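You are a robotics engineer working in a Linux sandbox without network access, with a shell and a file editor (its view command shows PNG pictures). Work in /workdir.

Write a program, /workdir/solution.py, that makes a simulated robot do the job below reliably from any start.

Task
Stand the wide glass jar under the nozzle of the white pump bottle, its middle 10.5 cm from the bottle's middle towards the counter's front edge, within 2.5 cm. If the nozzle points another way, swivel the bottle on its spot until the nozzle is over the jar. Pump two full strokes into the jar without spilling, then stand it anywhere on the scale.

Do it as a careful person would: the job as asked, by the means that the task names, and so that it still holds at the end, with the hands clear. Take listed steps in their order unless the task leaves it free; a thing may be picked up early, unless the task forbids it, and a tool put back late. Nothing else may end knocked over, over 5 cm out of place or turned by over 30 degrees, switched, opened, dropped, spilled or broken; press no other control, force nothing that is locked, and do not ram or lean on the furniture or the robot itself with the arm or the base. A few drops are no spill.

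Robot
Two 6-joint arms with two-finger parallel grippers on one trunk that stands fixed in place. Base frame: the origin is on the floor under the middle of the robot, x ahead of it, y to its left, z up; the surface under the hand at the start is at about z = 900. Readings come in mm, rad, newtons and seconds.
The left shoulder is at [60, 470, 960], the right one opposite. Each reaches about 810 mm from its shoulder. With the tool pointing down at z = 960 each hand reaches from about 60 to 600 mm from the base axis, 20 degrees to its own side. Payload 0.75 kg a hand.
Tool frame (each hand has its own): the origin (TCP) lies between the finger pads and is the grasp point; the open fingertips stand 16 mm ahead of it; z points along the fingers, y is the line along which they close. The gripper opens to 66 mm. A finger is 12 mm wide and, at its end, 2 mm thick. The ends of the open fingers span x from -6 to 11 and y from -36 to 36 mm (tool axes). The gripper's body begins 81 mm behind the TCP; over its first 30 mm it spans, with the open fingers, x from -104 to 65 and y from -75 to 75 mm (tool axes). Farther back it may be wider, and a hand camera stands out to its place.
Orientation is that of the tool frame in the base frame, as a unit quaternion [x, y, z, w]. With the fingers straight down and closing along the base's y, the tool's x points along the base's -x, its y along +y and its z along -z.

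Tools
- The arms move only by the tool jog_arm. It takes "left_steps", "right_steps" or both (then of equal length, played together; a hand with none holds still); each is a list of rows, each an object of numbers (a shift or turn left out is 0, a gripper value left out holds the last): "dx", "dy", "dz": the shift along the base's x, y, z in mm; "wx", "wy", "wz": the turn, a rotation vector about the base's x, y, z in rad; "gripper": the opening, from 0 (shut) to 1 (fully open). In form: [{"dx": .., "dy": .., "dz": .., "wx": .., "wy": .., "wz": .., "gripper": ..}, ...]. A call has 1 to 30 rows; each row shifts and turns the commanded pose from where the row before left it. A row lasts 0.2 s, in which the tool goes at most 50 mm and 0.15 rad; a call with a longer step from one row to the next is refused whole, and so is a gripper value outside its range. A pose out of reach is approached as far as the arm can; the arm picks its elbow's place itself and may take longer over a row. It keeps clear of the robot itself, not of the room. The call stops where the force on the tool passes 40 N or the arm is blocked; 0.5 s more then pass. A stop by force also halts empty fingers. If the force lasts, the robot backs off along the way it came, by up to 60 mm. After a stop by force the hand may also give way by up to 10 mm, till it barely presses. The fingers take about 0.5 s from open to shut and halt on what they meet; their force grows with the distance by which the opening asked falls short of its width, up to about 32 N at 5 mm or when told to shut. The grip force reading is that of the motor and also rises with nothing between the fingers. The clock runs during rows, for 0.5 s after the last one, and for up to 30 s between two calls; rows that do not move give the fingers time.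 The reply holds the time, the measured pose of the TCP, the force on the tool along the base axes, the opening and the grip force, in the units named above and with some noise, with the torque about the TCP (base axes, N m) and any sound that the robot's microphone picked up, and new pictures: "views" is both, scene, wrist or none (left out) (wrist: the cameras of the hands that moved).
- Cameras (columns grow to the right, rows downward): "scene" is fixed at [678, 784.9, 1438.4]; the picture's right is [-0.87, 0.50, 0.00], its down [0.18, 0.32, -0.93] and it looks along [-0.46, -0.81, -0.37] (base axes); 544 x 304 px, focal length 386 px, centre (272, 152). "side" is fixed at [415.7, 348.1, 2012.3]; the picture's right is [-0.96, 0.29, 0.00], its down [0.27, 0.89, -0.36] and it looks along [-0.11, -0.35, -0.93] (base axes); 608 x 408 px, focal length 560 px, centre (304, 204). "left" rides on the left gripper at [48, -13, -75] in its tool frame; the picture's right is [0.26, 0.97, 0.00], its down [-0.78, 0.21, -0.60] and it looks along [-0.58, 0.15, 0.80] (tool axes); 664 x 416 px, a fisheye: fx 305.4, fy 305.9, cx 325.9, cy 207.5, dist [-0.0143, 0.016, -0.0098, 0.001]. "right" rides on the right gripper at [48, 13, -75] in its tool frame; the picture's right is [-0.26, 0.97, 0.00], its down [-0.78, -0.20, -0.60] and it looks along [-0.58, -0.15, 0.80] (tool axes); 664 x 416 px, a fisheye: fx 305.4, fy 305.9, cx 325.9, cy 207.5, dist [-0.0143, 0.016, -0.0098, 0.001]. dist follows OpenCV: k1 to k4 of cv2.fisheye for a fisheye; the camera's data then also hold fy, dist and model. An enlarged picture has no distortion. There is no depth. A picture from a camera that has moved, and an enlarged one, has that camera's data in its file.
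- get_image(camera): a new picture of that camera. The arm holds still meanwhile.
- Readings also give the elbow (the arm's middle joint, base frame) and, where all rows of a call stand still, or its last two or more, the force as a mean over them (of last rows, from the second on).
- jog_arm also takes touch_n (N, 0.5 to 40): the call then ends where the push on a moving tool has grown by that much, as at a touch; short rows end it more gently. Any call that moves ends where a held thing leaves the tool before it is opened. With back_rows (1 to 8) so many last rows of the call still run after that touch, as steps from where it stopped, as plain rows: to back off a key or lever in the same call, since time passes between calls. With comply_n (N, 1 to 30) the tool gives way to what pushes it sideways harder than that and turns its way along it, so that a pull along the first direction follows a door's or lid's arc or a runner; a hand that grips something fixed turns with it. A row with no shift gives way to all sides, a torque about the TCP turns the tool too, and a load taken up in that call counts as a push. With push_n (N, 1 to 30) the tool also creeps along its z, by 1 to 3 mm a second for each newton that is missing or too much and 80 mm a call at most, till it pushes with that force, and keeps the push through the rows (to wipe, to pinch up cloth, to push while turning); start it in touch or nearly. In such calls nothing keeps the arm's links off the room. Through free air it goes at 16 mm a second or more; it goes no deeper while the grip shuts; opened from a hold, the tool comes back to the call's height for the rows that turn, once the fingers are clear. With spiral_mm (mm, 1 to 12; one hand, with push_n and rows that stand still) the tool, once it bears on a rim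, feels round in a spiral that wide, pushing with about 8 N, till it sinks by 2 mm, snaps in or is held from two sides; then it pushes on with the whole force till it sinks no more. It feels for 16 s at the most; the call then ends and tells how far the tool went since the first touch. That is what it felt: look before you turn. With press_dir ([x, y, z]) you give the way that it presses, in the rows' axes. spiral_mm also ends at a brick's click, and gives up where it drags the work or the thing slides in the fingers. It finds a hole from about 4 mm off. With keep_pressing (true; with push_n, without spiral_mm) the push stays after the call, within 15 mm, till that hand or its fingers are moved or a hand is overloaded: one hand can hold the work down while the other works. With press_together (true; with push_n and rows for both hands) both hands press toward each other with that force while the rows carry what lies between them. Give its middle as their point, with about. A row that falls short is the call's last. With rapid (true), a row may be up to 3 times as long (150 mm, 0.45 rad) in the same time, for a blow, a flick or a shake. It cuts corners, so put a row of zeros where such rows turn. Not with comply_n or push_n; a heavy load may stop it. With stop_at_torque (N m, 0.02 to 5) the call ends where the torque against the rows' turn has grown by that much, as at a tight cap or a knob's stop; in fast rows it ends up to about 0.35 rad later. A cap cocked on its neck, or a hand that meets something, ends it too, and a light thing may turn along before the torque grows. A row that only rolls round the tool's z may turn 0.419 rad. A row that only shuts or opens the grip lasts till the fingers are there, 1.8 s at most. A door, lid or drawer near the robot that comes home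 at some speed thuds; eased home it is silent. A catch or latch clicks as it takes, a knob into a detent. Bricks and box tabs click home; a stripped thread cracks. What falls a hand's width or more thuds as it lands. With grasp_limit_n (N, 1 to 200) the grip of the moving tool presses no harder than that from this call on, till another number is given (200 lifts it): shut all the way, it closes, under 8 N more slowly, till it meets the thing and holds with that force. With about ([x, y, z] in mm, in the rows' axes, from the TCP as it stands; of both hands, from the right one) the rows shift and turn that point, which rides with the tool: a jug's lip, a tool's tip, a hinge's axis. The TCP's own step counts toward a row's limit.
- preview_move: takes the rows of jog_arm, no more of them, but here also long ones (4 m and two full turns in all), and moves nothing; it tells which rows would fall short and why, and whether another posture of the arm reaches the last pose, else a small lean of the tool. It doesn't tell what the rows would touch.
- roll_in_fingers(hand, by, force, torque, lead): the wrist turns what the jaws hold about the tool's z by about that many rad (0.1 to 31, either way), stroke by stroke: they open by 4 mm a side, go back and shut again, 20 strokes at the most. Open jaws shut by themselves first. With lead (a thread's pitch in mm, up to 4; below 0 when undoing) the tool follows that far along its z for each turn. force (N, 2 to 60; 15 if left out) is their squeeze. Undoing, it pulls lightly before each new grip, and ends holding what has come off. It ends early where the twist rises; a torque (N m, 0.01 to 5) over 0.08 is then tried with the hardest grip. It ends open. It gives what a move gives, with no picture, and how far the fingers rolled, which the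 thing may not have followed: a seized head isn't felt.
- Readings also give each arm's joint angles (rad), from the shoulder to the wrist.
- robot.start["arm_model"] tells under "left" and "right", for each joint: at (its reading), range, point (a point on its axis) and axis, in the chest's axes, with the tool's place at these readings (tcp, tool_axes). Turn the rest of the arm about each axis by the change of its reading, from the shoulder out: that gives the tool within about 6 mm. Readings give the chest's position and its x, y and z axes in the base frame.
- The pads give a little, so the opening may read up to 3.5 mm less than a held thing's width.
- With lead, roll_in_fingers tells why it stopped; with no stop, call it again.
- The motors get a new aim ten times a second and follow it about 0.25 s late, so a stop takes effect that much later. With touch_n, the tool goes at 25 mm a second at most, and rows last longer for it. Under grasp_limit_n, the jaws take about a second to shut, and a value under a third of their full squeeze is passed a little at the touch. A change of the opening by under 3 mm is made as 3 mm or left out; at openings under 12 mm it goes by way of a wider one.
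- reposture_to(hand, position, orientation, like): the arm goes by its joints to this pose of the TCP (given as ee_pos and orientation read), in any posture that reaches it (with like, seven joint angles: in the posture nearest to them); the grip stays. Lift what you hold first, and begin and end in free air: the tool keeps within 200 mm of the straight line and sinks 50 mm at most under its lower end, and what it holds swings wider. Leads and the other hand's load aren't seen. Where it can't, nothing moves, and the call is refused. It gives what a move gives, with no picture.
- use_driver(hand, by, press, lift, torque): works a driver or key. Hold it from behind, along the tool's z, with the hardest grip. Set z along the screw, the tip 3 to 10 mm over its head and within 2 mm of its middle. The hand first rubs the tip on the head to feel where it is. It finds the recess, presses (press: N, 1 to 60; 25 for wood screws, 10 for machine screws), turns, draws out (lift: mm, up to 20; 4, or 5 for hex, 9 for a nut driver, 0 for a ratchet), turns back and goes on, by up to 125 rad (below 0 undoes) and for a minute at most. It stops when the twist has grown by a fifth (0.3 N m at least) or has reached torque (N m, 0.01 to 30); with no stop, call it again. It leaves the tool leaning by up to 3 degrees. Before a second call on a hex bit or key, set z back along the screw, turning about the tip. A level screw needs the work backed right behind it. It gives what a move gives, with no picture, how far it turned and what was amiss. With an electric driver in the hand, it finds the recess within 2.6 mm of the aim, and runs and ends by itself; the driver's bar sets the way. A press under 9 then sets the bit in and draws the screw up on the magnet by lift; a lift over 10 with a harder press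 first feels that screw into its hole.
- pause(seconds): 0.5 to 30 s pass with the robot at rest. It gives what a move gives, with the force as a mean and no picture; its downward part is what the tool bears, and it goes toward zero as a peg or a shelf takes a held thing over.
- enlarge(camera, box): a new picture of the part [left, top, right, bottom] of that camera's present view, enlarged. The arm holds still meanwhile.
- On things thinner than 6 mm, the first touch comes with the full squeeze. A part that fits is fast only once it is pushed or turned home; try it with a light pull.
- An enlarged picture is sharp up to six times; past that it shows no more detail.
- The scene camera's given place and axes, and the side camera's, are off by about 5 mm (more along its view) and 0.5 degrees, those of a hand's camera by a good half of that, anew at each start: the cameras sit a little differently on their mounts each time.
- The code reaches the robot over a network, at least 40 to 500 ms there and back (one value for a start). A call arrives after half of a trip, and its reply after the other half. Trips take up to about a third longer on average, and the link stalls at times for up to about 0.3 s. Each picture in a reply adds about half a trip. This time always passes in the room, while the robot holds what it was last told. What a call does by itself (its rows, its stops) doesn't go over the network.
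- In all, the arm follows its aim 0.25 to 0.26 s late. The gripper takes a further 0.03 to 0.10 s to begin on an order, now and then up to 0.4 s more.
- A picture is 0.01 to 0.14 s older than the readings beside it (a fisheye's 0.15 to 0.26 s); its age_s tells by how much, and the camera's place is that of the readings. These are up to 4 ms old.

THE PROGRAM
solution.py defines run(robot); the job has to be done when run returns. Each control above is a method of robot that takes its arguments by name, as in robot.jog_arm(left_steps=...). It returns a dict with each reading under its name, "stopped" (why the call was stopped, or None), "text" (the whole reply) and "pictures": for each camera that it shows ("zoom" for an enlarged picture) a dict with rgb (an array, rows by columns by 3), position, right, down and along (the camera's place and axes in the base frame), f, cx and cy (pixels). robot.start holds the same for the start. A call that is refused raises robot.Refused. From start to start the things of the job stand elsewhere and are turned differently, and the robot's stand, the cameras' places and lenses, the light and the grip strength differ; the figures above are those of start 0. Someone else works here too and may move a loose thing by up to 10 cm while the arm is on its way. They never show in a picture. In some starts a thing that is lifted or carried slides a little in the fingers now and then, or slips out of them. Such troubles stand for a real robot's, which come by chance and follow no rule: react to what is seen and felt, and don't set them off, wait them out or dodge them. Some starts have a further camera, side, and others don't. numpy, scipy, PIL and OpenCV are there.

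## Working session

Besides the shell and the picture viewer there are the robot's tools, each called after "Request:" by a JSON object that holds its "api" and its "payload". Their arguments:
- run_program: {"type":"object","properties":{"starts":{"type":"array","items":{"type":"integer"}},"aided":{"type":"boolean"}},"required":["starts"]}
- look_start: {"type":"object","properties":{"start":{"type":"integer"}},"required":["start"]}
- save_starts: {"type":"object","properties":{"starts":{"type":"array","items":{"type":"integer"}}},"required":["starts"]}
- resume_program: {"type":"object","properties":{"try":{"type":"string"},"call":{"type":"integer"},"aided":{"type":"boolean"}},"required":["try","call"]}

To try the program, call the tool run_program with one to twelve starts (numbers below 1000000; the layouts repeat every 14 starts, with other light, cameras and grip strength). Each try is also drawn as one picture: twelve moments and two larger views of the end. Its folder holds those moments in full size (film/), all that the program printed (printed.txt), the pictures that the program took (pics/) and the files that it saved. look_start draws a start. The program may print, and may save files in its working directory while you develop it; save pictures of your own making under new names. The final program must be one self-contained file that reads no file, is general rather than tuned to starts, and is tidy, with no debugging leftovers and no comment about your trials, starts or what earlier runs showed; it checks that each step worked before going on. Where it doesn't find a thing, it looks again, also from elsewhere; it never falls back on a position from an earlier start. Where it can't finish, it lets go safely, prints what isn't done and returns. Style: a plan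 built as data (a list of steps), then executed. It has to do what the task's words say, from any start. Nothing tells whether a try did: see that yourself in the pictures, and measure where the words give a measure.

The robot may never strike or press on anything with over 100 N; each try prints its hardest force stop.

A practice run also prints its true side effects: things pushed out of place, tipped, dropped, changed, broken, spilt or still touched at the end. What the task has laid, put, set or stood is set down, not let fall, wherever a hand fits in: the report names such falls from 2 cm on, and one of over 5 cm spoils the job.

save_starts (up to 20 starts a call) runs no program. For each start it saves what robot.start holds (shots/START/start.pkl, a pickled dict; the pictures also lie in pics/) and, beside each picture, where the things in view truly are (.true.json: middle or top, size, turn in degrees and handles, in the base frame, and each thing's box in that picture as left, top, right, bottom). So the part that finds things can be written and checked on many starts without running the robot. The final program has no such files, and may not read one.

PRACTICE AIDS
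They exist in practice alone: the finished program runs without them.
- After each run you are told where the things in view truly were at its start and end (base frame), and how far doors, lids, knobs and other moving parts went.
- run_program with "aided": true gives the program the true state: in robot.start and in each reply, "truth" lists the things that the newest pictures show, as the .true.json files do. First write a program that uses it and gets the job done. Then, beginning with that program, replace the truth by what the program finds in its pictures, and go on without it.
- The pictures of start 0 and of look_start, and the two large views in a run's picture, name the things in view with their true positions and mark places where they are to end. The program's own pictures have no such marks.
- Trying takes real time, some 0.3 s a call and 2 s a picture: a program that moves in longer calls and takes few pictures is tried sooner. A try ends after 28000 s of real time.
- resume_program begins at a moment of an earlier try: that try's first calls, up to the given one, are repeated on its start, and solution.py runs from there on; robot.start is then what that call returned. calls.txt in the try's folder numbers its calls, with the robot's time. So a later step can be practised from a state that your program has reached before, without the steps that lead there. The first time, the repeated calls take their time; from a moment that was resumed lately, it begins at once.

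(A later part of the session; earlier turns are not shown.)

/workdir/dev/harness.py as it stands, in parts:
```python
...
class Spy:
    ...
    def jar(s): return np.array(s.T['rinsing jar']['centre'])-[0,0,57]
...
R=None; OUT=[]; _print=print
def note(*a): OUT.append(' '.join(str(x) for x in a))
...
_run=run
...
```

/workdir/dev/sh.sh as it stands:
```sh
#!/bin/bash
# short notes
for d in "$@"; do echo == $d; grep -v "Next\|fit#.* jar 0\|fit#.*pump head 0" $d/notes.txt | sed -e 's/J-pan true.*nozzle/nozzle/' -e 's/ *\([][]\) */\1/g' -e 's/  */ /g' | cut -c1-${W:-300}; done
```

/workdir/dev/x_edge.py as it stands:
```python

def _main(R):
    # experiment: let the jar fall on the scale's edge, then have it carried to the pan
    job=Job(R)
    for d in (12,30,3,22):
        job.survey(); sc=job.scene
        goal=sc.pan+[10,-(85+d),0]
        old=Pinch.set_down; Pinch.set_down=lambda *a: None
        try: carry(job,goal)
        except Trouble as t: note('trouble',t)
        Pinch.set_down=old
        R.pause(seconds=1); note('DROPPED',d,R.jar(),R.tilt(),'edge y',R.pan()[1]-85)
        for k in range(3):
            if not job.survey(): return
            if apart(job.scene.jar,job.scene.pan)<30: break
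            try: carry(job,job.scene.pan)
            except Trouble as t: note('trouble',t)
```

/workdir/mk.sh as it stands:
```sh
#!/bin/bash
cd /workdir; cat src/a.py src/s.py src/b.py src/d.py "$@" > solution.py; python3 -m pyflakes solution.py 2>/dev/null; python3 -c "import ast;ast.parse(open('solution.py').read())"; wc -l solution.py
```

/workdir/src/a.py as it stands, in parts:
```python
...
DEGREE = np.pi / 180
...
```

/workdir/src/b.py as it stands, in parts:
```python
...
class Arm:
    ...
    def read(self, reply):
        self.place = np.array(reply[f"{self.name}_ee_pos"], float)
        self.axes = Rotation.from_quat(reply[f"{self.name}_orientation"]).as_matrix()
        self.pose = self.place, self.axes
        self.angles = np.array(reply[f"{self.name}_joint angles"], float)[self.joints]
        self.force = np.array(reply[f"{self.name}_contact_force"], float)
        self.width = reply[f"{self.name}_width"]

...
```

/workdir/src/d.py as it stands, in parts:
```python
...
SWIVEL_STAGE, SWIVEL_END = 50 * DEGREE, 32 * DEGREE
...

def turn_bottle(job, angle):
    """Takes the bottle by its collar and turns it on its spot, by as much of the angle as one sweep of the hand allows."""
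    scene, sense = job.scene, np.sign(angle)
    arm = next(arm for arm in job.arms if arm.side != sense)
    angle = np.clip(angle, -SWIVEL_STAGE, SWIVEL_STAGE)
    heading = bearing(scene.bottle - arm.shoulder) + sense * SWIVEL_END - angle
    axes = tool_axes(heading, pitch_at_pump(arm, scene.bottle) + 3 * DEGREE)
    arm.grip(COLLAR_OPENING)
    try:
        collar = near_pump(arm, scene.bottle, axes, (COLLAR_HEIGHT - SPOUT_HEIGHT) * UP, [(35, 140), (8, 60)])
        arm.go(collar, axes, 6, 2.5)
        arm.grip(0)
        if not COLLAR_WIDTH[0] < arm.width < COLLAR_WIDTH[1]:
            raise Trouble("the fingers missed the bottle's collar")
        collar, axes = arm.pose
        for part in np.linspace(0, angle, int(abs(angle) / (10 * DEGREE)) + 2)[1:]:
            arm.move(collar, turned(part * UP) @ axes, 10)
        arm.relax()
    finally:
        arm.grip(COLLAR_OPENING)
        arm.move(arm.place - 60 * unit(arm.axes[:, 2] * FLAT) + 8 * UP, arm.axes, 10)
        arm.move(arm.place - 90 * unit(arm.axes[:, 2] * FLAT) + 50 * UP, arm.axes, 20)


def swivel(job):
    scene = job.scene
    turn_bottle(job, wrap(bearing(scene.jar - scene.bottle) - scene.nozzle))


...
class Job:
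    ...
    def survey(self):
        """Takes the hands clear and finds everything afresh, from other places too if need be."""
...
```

```bash
cd /workdir && cut -c1-230 runs/016_start32/notes.txt | sed -e 's/J-B true.*J-pan/J-pan/'
```

```text
  survey#7 jar [ 325. -120.  900.] tilt 0 bottle [552.  35.] J-pan true [ -58. -370.] seen [ -57.1 -373.9] nozzle 183/180 front 181 [4, 4, 3] 
    fit#10 jar 0.52 err [ 4.2 -3.6  4. ] lean [-2.1  0.8] moved [8.8 5.  4. ]
    fit#13 jar 0.41 err [-0.9 -1.7  3.4] lean [-2.1 -0.5] moved [-5.1  1.9 -0.6]
    fit#15 jar 0.34 err [ 2.3 -2.7  5.4] lean [-1.  -0.3] moved [ 3.3 -1.   2. ]
    took left -1 45 w 4.6 [ 323. -119.  902.] 2 hand-jar [-33.5 -12.3 119.5]
    confirm bottle {'scene': 0.75, 'side': 0.76, 'right': 0.57}
DROPPED 12 [392. 133. 910.] 21 edge y 165.0
  survey#39 jar [392. 133. 910.] tilt 21 bottle [552.  35.] J-pan true [   9. -117.] seen [  10.9 -140.3] nozzle 183/180 front 181 [3, 4, 3] [21.   0.4]
    fit#42 jar 0.56 err [  1.3 -20.3   0.5] lean [19.3  1.6] moved [4.7 8.1 3.5]
    fit#44 jar 0.47 err [ -0.4 -21.8  -0.7] lean [18.1  1.7] moved [-1.7 -1.5 -1.2]
    fit#46 jar 0.40 err [  1.2 -24.9  -3.8] lean [19.7  1.3] moved [ 1.6 -3.1 -3. ]
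    took left -1 45 w 5.0 [391. 130. 910.] 22 hand-jar [-31.5 -40.4 110.6]
    confirm bottle {'scene': 0.74, 'side': 0.76, 'right': 0.54}
    down 19/7 19/7 19/7 19/7 25/8 25/8 20/7 z [10.   9.3  9.4] [383. 241. 922.] 5 w 4.2
  survey#66 jar [384. 239. 918.] tilt 0 bottle [552.  35.] J-pan true [  1. -11.] seen [  1.9 -10.9] nozzle 180/180 front 181 [3, 4, 3] 
  survey#70 jar [384. 239. 918.] tilt 0 bottle [552.  35.] J-pan true [  1. -11.] seen [  1.9 -10.8] nozzle 180/180 front 181 [3, 4, 3] 
    fit#73 jar 0.46 err [ 2.  -2.1  2.3] lean [-0.8  0.7] moved [6.7 2.9 2.3]
    fit#75 jar 0.47 err [-0.7 -1.9  1.1] lean [-1.9  1. ] moved [-2.7  0.2 -1.3]
    fit#77 jar 0.43 err [-1.  -0.3  3.4] lean [-0.9  1. ] moved [-0.3  1.6  2.4]
    took left -1 45 w 4.8 [377. 235. 918.] 0 hand-jar [-23.  -23.1 119.8]
    confirm bottle {'scene': 0.71, 'side': 0.74, 'right': 0.51}
DROPPED 30 [369.  93. 900.] 0 edge y 165.0
  survey#94 jar [369.  93. 900.] tilt 0 bottle [552.  35.] J-pan true [ -14. -157.] seen [ -13.3 -158. ] nozzle 183/180 front 181 [4, 4, 3] 
    fit#97 jar 0.47 err [ 3.9 -2.7  2.9] lean [-0.5 -0.7] moved [9.  3.  2.9]
    fit#99 jar 0.42 err [ 0.8 -1.1  2.5] lean [-1.9 -1.8] moved [-3.1  1.6 -0.5]
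    fit#101 jar 0.38 err [ 3.4 -4.9  3.7] lean [-0.1 -0.3] moved [ 2.6 -3.8  1.2]
    took left -1 45 w 5.7 [366.  94. 902.] 2 hand-jar [-28.9 -19.9 118.3]
    confirm bottle {'scene': 0.75, 'side': 0.78, 'right': 0.49}
    down 29/3 29/3 30/3 30/3 36/4 z [ 6.8  2.3  0.6 -0.7 -0.2] [384. 245. 920.] 3 w 4.8
  survey#121 jar [384. 244. 918.] tilt 0 bottle [552.  35.] J-pan true [ 1. -6.] seen [ 2.5 -6.5] nozzle 180/180 front 181 [3, 4, 3] 
  survey#125 jar [384. 244. 918.] tilt 0 bottle [552.  35.] J-pan true [ 1. -6.] seen [ 2.5 -6.6] nozzle 180/180 front 181 [3, 4, 3] 
    fit#128 jar 0.50 err [0.5 0.6 3.4] lean [-2.4  0.8] moved [4.8 6.2 3.4]
    fit#130 jar 0.44 err [-1.8 -2.   1.4] lean [-2.5  1.8] moved [-2.2 -2.6 -2. ]
    fit#132 jar 0.43 err [-0.9  0.9  2.5] lean [-1.8  1.3] moved [0.9 2.9 1.1]
    took left -1 45 w 5.7 [378. 241. 918.] 0 hand-jar [-22.9 -23.3 121. ]
    confirm bottle {'scene': 0.72, 'side': 0.74, 'right': 0.52}
DROPPED 3 [382. 134. 910.] 23 edge y 165.0
  survey#148 jar [382. 134. 910.] tilt 23 bottle [552.  35.] J-pan true [  -1. -116.] seen [  -0.4 -139.7] nozzle 183/180 front 181 [3, 4, 3] [21.   0.5]
    fit#151 jar 0.55 err [  0.7 -22.3  -0.1] lean [21.9  2.1] moved [5.9 6.7 2.9]
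    fit#153 jar 0.50 err [ -2.3 -23.6  -1.4] lean [21.1  1.9] moved [-3.  -1.3 -1.4]
    fit#155 jar 0.42 err [ -0.4 -24.2  -4.5] lean [20.2  1.4] moved [ 1.9 -0.7 -3.1]
    took left -1 45 w 4.6 [379. 133. 911.] 24 hand-jar [-31.7 -42.  109.1]
    confirm bottle {'scene': 0.74, 'side': 0.76, 'right': 0.55}
    down 18/8 18/8 18/8 18/8 26/8 22/8 z [11.2 10.5 10.4] [383. 242. 922.] 6 w 3.8
  survey#174 jar [383. 240. 918.] tilt 0 bottle [552.  35.] J-pan true [  0. -10.] seen [  2.2 -10.4] nozzle 180/180 front 181 [3, 4, 3] 
  survey#178 jar [383. 240. 918.] tilt 0 bottle [552.  35.] J-pan true [  0. -10.] seen [  2.2 -10.3] nozzle 180/180 front 181 [3, 4, 3] 
    fit#181 jar 0.45 err [ 5.3 -3.8  1.3] lean [-1.9 -0.1] moved [8.9 1.6 1.3]
    fit#183 jar 0.46 err [ 1.3 -2.4  0.7] lean [-1.9 -0.2] moved [-4.1  1.3 -0.6]
    fit#185 jar 0.37 err [4.1 0.9 3. ] lean [-0.6 -0.4] moved [2.8 3.3 2.4]
    took left -1 45 w 4.6 [380. 236. 919.] 0 hand-jar [-22.6 -23.9 117.7]
    confirm bottle {'scene': 0.72, 'side': 0.74, 'right': 0.51}
DROPPED 22 [387. 131. 910.] 20 edge y 165.0
  survey#201 jar [387. 131. 910.] tilt 20 bottle [552.  35.] J-pan true [   4. -119.] seen [   5.7 -141.1] nozzle 183/180 front 181 [3, 4, 3] [21.   0.4]
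    fit#204 jar 0.52 err [  3.4 -22.1  -2. ] lean [17.7  2. ] moved [7.2 5.2 1. ]
    fit#206 jar 0.50 err [ -1.5 -21.6  -0.4] lean [17.8  1.3] moved [-4.9  0.5  1.6]
    fit#208 jar 0.42 err [ -1.1 -22.1  -3.4] lean [17.8 -0.1] moved [ 0.4 -0.5 -3. ]
    took left -1 45 w 5.2 [386. 130. 910.] 21 hand-jar [-31.4 -39.6 110.7]
    confirm bottle {'scene': 0.74, 'side': 0.76, 'right': 0.51}
    down 21/8 21/8 21/8 21/8 28/9 28/9 23/8 z [9.7 8.9 8.9] [382. 240. 923.] 7 w 4.2
  survey#228 jar [382. 236. 918.] tilt 0 bottle [552.  35.] J-pan true [ -1. -14.] seen [ -0.  -14.5] nozzle 183/180 front 181 [3, 4, 3] 
```

View /workdir/runs/016_start32/film.png

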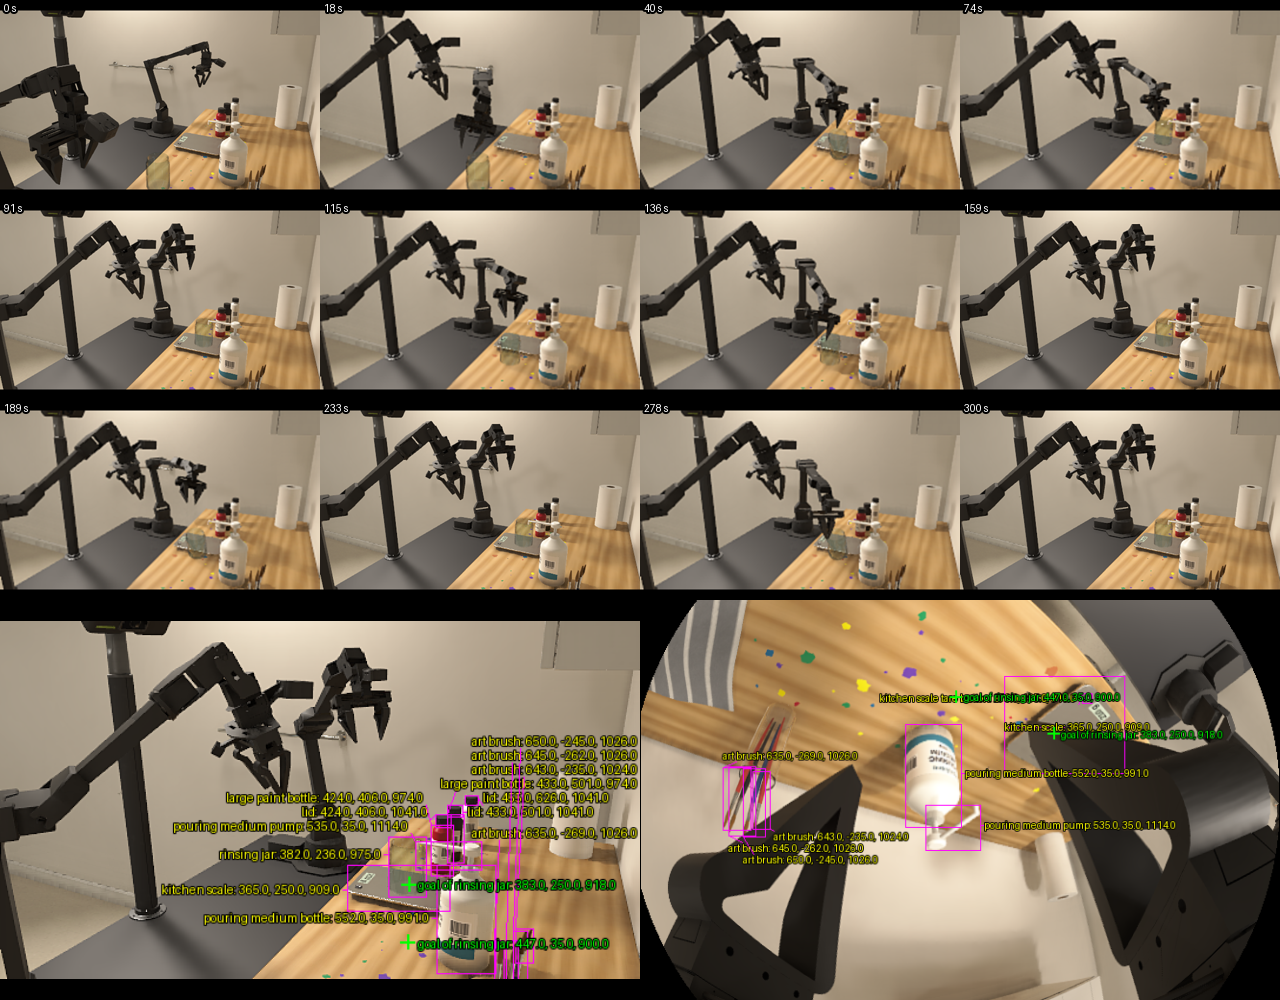

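```bash
cd /workdir && cat > dev/mkturn.py <<'EOF'
import sys
d=open('/workdir/src/d.py').read()
f=d[d.index("def turn_bottle"):d.index("def swivel")]
f=f.replace("def turn_bottle","def turn_away").replace("np.sign(angle)","-np.sign(angle)").replace("sense * SWIVEL_END - angle","sense * SWIVEL_END")
open('/workdir/dev/x_turn.py','w').write("\n\n"+f+f'''
def _main(R):
    job=Job(R); sense=1 if R.jar()[1]>-165 else -1
    for a in {sys.argv[1]}:
        job.survey(); R.tag='away'
        try: turn_away(job,sense*a*DEGREE)
        except Trouble as t: note('trouble',t)
        R.tag=''
    job.survey(); note('NOW THE JOB')
    _J=Job
    globals()['Job']=lambda robot: job
    _run(R)
''')
EOF
python3 dev/mkturn.py "(50,50)"; ./mk.sh dev/harness.py dev/x_turn.py
```

```text
956 solution.py
```

Request:
{"api": "run_program", "payload": {"starts": [32,33], "aided": true}}

```text
start 32: the program ran to its end; ended at 494 s after 350 calls; force stops 0; side effects: none; picture: runs/017_start32/film.png
truly, at the start (base frame, mm): rinsing jar middle [325.0, -120.0, 957.0], turned -90.0 degrees; supply counter top [490.0, 50.0, 900.0], turned -90.0 degrees; pouring medium pump middle [535.0, 35.0, 1114.0], slid to -0.0 (shut 0.0, open 20.0); kitchen scale pan top [383.0, 250.0, 918.0], turned -90.0 degrees; lid middle [433.0, 501.0, 1041.0], turned -98.0 degrees; lid middle [424.0, 406.0, 1041.0], turned -67.0 degrees; large paint bottle middle [433.0, 501.0, 974.0], turned -98.0 degrees; large paint bottle middle [424.0, 406.0, 974.0], turned -67.0 degrees; lid middle [455.0, 626.0, 1041.0], turned -94.0 degrees; large paint bottle middle [455.0, 626.0, 974.0], turned -94.0 degrees; kitchen scale middle [365.0, 250.0, 909.0], turned -90.0 degrees;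 painting rag middle [531.0, -511.0, 901.0], its own corners [[360.0, -369.0, 902.0], [389.0, -671.0, 902.0], [692.0, -647.0, 901.0], [663.0, -346.0, 901.0]], 100% lying open; kitchen scale tare button middle [279.0, 195.0, 919.0], slid to -0.0 (shut 0.0, open 2.0); art brush middle [635.0, -269.0, 1026.0], turned -72.0 degrees; art brush middle [645.0, -262.0, 1026.0], turned -40.0 degrees; art brush middle [650.0, -245.0, 1026.0], turned 8.0 degrees
truly, at the end (base frame, mm): rinsing jar middle [376.0, 241.0, 975.0], turned -84.0 degrees; supply counter top [490.0, 50.0, 900.0], turned -90.0 degrees; pouring medium pump middle [515.0, 55.0, 1115.0], slid to -0.0 (shut 0.0, open 20.0); kitchen scale pan top [383.0, 250.0, 918.0], turned -90.0 degrees; lid middle [424.0, 406.0, 1041.0], turned -67.0 degrees; lid middle [433.0, 501.0, 1041.0], turned -98.0 degrees; large paint bottle middle [424.0, 406.0, 974.0], turned -67.0 degrees; kitchen scale tare button middle [279.0, 195.0, 919.0], slid to -0.0 (shut 0.0, open 2.0); kitchen scale middle [365.0, 250.0, 909.0], turned -90.0 degrees; large paint bottle middle [433.0, 501.0, 974.0], turned -98.0 degrees; lid middle [455.0, 626.0, 1041.0], turned -94.0 degrees; pouring medium bottle middle [532.0, 57.0, 991.0], turned -82.0 degrees; art brush middle [635.0, -269.0, 1026.0], turned -72.0 degrees
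truly, parts that move: pouring medium pump slides from 0 (shut) to 20 (open) mm: -0 at the start, -0 to 20 on the way, -0 at the end; kitchen scale tare button slides from 0 (shut) to 2 (open) mm: -0 at the start, -0 to -0 on the way, -0 at the end; top supply chest drawer slides from 0 (shut) to 475 (open) mm: 0 at the start, 0 to 0 on the way, 0 at the end
The job is done.

start 33: the program ran to its end; ended at 597 s after 382 calls; force stops 0; side effects: none; picture: runs/017_start33/film.png
truly, at the start (base frame, mm): rinsing jar middle [293.0, -170.0, 957.0], turned -90.0 degrees; supply counter top [490.0, 0.0, 900.0], turned -90.0 degrees; pouring medium pump middle [505.0, 19.0, 1114.0], slid to -0.0 (shut 0.0, open 20.0); kitchen scale pan top [351.0, 200.0, 918.0], turned -90.0 degrees; lid middle [401.0, 451.0, 1041.0], turned -98.0 degrees; lid middle [392.0, 356.0, 1041.0], turned -67.0 degrees; lid middle [423.0, 576.0, 1041.0], turned -94.0 degrees; large paint bottle middle [401.0, 451.0, 974.0], turned -98.0 degrees; large paint bottle middle [392.0, 356.0, 974.0], turned -67.0 degrees; large paint bottle middle [423.0, 576.0, 974.0], turned -94.0 degrees; painting rag middle [531.0, -561.0, 901.0], its own corners [[360.0, -419.0, 902.0], [389.0, -721.0, 902.0], [692.0, -697.0, 901.0], [663.0, -396.0, 901.0]], 100% lying open; kitchen scale middle [333.0, 200.0, 909.0], turned -90.0 degrees; art brush middle [635.0, -319.0, 1026.0], turned -72.0 degrees; art brush middle [645.0, -312.0, 1026.0], turned -40.0 degrees; kitchen scale tare button middle [247.0, 145.0, 919.0], slid to -0.0 (shut 0.0, open 2.0); art brush middle [643.0, -285.0, 1024.0], turned 5.0 degrees
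truly, at the end (base frame, mm): rinsing jar middle [358.0, 198.0, 975.0], turned -92.0 degrees; supply counter top [490.0, 0.0, 900.0], turned -90.0 degrees; pouring medium pump middle [490.0, 16.0, 1114.0], slid to -0.0 (shut 0.0, open 20.0); kitchen scale pan top [351.0, 200.0, 918.0], turned -90.0 degrees; lid middle [392.0, 356.0, 1041.0], turned -67.0 degrees; lid middle [401.0, 451.0, 1041.0], turned -98.0 degrees; large paint bottle middle [392.0, 356.0, 974.0], turned -67.0 degrees; large paint bottle middle [401.0, 451.0, 974.0], turned -98.0 degrees; kitchen scale tare button middle [247.0, 145.0, 919.0], slid to -0.0 (shut 0.0, open 2.0); kitchen scale middle [333.0, 200.0, 909.0], turned -90.0 degrees; lid middle [423.0, 576.0, 1041.0], turned -94.0 degrees; pouring medium bottle middle [507.0, 15.0, 991.0], turned -94.0 degrees
truly, parts that move: pouring medium pump slides from 0 (shut) to 20 (open) mm: -0 at the start, -0 to 20 on the way, -0 at the end; kitchen scale tare button slides from 0 (shut) to 2 (open) mm: -0 at the start, -0 to -0 on the way, -0 at the end; top supply chest drawer slides from 0 (shut) to 475 (open) mm: 0 at the start, 0 to 0 on the way, 0 at the end
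The job is done.
```

```bash
cd /workdir && W=220 dev/sh.sh runs/017_* | grep -v confirm
```

```text
== runs/017_start32
 survey#7 jar[325. -120. 900.]tilt 0 bottle[552. 35.]J-B true[-227. -155.]seen[-227.2 -159.1]nozzle 183/180 front 181[4, 4, 3]
 survey#32 jar[325. -120. 900.]tilt 0 bottle[543. 40.]J-B true[-218. -160.]seen[-217.9 -163.9]nozzle 228/230 front 181[4, 4, 3]
 survey#55 jar[325. -120. 900.]tilt 0 bottle[543. 42.]J-B true[-218. -162.]seen[-218. -166.3]nozzle 279/280 front 181[4, 4, 3]
NOW THE JOB
 survey#59 jar[325. -120. 900.]tilt 0 bottle[543. 42.]J-B true[-218. -162.]seen[-218.1 -166.5]nozzle 279/280 front 181[4, 4, 3]
 took right 1 45 w 5.7[323. -119. 901.]1 hand-jar[-29. 16.1 120.6]
 down 5/8 7/9 6/8 5/9 5/9 5/9 5/9 6/9 z[8.3 7.3 7.][435. 49. 904.]7 w 4.8
 survey#89 jar[434. 58. 900.]tilt 0 bottle[543. 42.]J-B true[-109. 16.]seen[-108.9 14.1]nozzle 279/280 front 181[4, 4, 3]
 took left -1 45 w 5.0[432. 55. 902.]3 hand-jar[-30.7 -18.6 121.8]
 down 6/5 6/5 6/5 6/5 4/5 7/5 10/5 z[7.2 6.3 6.6][431. 33. 903.]4 w 4.2
 survey#116 jar[429. 27. 900.]tilt 0 bottle[543. 42.]J-B true[-114. -15.]seen[-114.1 -16.4]nozzle 279/280 front 181[4, 4, 3]
 took left -1 45 w 5.9[426. 28. 902.]2 hand-jar[-29.9 -19.3 119.5]
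 down 1/8 2/8 2/8 2/8 8/8 z[8.1 6.7 6.3 6.6][436. 36. 905.]8 w 4.8
 survey#142 jar[433. 25. 900.]tilt 0 bottle[543. 42.]J-B true[-110. -17.]seen[-109. -18.1]nozzle 279/280 front 181[4, 4, 3]
 took left -1 45 w 5.7[431. 25. 902.]2 hand-jar[-30.1 -18.8 120.7]
 down 1/9 6/8 6/8 6/8 6/8 7/8 z[7.1 6.6 6.7][436. 36. 905.]7 w 4.4
 survey#168 jar[434. 26. 900.]tilt 0 bottle[543. 42.]J-B true[-109. -16.]seen[-109. -16.9]nozzle 279/280 front 181[4, 4, 3]
 took left -1 45 w 3.8[431. 22. 901.]0 hand-jar[-29.4 -17.6 122.2]
 down 12/2 12/2 12/2 12/2 15/1 z[6.6 2.5 1.6 1.2][434. 43. 901.]1 w 3.8
 survey#194 jar[433. 43. 900.]tilt 0 bottle[543. 42.]J-B true[-110. 1.]seen[-110.5 -0.7]nozzle 276/280 front 181[4, 4, 3]
 survey#217 jar[433. 43. 900.]tilt 0 bottle[538. 45.]J-B true[-105. -2.]seen[-105.9 -3.3]nozzle 228/230 front 181[4, 4, 3]
 survey#239 jar[433. 43. 900.]tilt 0 bottle[533. 56.]J-B true[-100. -13.]seen[-100.4 -14.7]nozzle 189/190 front 181[4, 4, 3]
 took left -1 45 w 3.8[430. 40. 901.]1 hand-jar[-28.6 -17.3 121.7]
 down 11/3 11/3 11/3 11/3 12/3 17/3 z[4.4 3.3 3.1][428. 50. 902.]3 w 3.8
 survey#265 jar[427. 48. 900.]tilt 0 bottle[533. 56.]J-B true[-106. -8.]seen[-106.6 -9.6]nozzle 192/190 front 181[4, 4, 3]
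 stroke 20.9: left -8.3/-0.0/8 -7.4/-0.0/12 -4.5/-0.0/5 0.8/2.1/10 4.8/6.0/7 10.1/11.1/20 11.8/12.7/17 14.6/15.4/16 17.2/18.0/25 20.8/20.0/21 20.9/20.0/27 20.8/20.0/30 q5 25 F[-2. 0.6 30.2]bottle[533. 56.]
 stroke 22.0: left -14.6/-0.0/10 -5.9/-0.0/9 2.3/1.8/12 5.3/4.4/12 9.4/8.0/14 13.6/12.1/12 16.9/15.3/15 18.7/16.9/22 21.1/19.2/24 21.9/20.0/26 22.0/20.0/30 q5 25 F[-4.6 3.7 29.6]bottle[533. 56.]
 survey#322 jar[427. 48. 900.]tilt 0 bottle[532. 57.]J-B true[-105. -9.]seen[-105.4 -11.3]nozzle 189/187 front 181[4, 4, 3]
 took left -1 45 w 4.4[422. 46. 901.]1 hand-jar[-30.5 -15.1 123.4]
 down 31/2 36/4 36/4 36/4 36/4 36/5 32/6 z[4.4 3.7 4.2][376. 247. 922.]6 w 4.2
 survey#351 jar[376. 241. 918.]tilt 0 bottle[532. 57.]J-B true[-156. 184.]seen[-156.2 184.3]nozzle 189/187 front 181[4, 4, 3]
The job is done.
== runs/017_start33
 survey#7 jar[293. -170. 900.]tilt 0 bottle[522. 19.]J-B true[-229. -189.]seen[-231.6 -190.5]nozzle 180/180 front 180[4, 4, 3]
 survey#30 jar[293. -170. 900.]tilt 0 bottle[529. 13.]J-B true[-236. -183.]seen[-238.1 -184.3]nozzle 132/133 front 180[4, 4, 3]
 survey#53 jar[293. -170. 900.]tilt 0 bottle[536. 7.]J-B true[-243. -177.]seen[-245.6 -178.5]nozzle 84/83 front 180[4, 4, 3]
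NOW THE JOB
 survey#57 jar[293. -170. 900.]tilt 0 bottle[536. 7.]J-B true[-243. -177.]seen[-245.7 -178.9]nozzle 84/83 front 180[4, 4, 3]
 took right 1 45 w 6.3[290. -169. 902.]2 hand-jar[-29. 18. 120.6]
 down 7/4 9/4 11/4 13/4 12/4 12/4 12/4 12/4 11/4 z[4.5 3.3 3.1][435. 15. 902.]3 w 5.2
 survey#86 jar[434. 19. 900.]tilt 0 bottle[536. 7.]J-B true[-102. 12.]seen[-102.1 11.9]nozzle 84/83 front 180[4, 4, 3]
That did not work: the right arm can't reach that pose.
 survey#108 jar[431. 19. 900.]tilt 0 bottle[520. 11.]J-B true[-89. 8.]seen[-89.5 6.8]nozzle 126/124 front 180[4, 4, 3]
 took left -1 45 w 5.0[430. 22. 901.]0 hand-jar[-28. -20.9 111.9]
 down 4/7 9/7 10/8 10/8 10/8 11/7 z[8.4 5.8 4.5 5.3][411. 6. 905.]7 w 4.4
 survey#136 jar[409. -4. 900.]tilt 0 bottle[520. 11.]J-B true[-111. -15.]seen[-112. -16.3]nozzle 126/124 front 180[4, 4, 3]
 took left -1 45 w 5.7[405. 0. 902.]2 hand-jar[-28.7 -21.4 108.]
 down 5/8 17/10 17/10 18/10 18/10 15/10 z[5.5 3.9 3.5 3.8][411. 5. 906.]9 w 4.6
 survey#165 jar[412. -5. 900.]tilt 0 bottle[520. 11.]J-B true[-108. -16.]seen[-108.6 -15.9]nozzle 126/124 front 180[4, 4, 3]
 took left -1 45 w 6.1[410. -2. 901.]0 hand-jar[-27.8 -20.8 110.3]
 down 5/8 6/8 6/8 7/9 10/9 z[5.9 5.8 5.5][411. 6. 905.]9 w 4.8
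 survey#192 jar[407. -5. 900.]tilt 0 bottle[520. 11.]J-B true[-113. -16.]seen[-113.6 -17.4]nozzle 126/124 front 180[4, 4, 3]
 took left -1 45 w 5.2[406. -4. 901.]0 hand-jar[-28.8 -18.9 111.9]
 down 5/6 15/6 15/6 15/6 16/6 10/6 z[6.7 4.8 2.9 2.1 2.][410. 6. 903.]4 w 4.4
 survey#221 jar[410. 1. 900.]tilt 0 bottle[520. 11.]J-B true[-110. -10.]seen[-110.6 -10.9]nozzle 126/124 front 180[4, 4, 3]
 took left -1 45 w 5.5[408. 2. 902.]2 hand-jar[-30.3 -20.2 110.8]
 down 9/6 9/6 10/6 10/6 12/6 z[4.8 4.5 4.8][411. 8. 905.]6 w 4.4
 survey#246 jar[409. -1. 900.]tilt 0 bottle[520. 11.]J-B true[-111. -12.]seen[-111.6 -12.8]nozzle 126/124 front 180[4, 4, 3]
 took left -1 45 w 4.6[408. -1. 901.]1 hand-jar[-31. -17.9 113.8]
 down 7/5 8/5 9/5 9/5 11/5 z[5.9 4.7 4.][409. 11. 903.]3 w 4.2
 survey#271 jar[407. 7. 900.]tilt 0 bottle[520. 11.]J-B true[-113. -4.]seen[-112.6 -4.4]nozzle 126/124 front 180[4, 4, 3]
That did not work: the right arm can't reach that pose.
 survey#293 jar[407. 7. 900.]tilt 0 bottle[507. 15.]J-B true[-100. -8.]seen[-101.3 -8.8]nozzle 174/173 front 180[4, 4, 3]
 stroke 22.1: left -12.3/-0.0/4 -3.7/-0.0/6 1.3/1.8/9 4.8/4.8/7 8.4/7.7/14 11.0/10.3/13 12.8/12.1/22 15.6/14.3/16 17.5/16.1/24 19.9/18.0/26 21.7/19.7/29 22.1/20.0/32 21.9/20.0/32 q5 23 F[-5.4 5.8 30.7]bottle[508. 15.]
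 stroke 21.7: left -13.4/-0.0/20 -12.5/-0.0/14 -10.6/-0.0/8 -1.7/-0.0/9 1.7/2.1/12 5.1/5.3/9 8.0/8.1/15 12.2/11.2/12 14.9/13.6/26 16.3/14.8/19 17.3/16.1/26 19.9/18.3/26 21.6/20.0/31 21.7/20.0/33 21.6/20.0/33 q5 23 F[-10.
 survey#352 jar[407. 7. 900.]tilt 0 bottle[507. 15.]J-B true[-100. -8.]seen[-100. -8.7]nozzle 174/177 front 180[4, 4, 3]
 took left -1 40 w 5.5[405. 10. 902.]2 hand-jar[-29.5 -22.5 110.]
 down 24/7 31/7 38/7 38/7 38/7 38/7 37/8 31/7 z[3.8 2.7 2.7][354. 198. 923.]7 w 4.0
 survey#383 jar[358. 198. 918.]tilt 0 bottle[507. 15.]J-B true[-149. 183.]seen[-150.4 185.2]nozzle 174/177 front 180[4, 4, 3]
The job is done.
```

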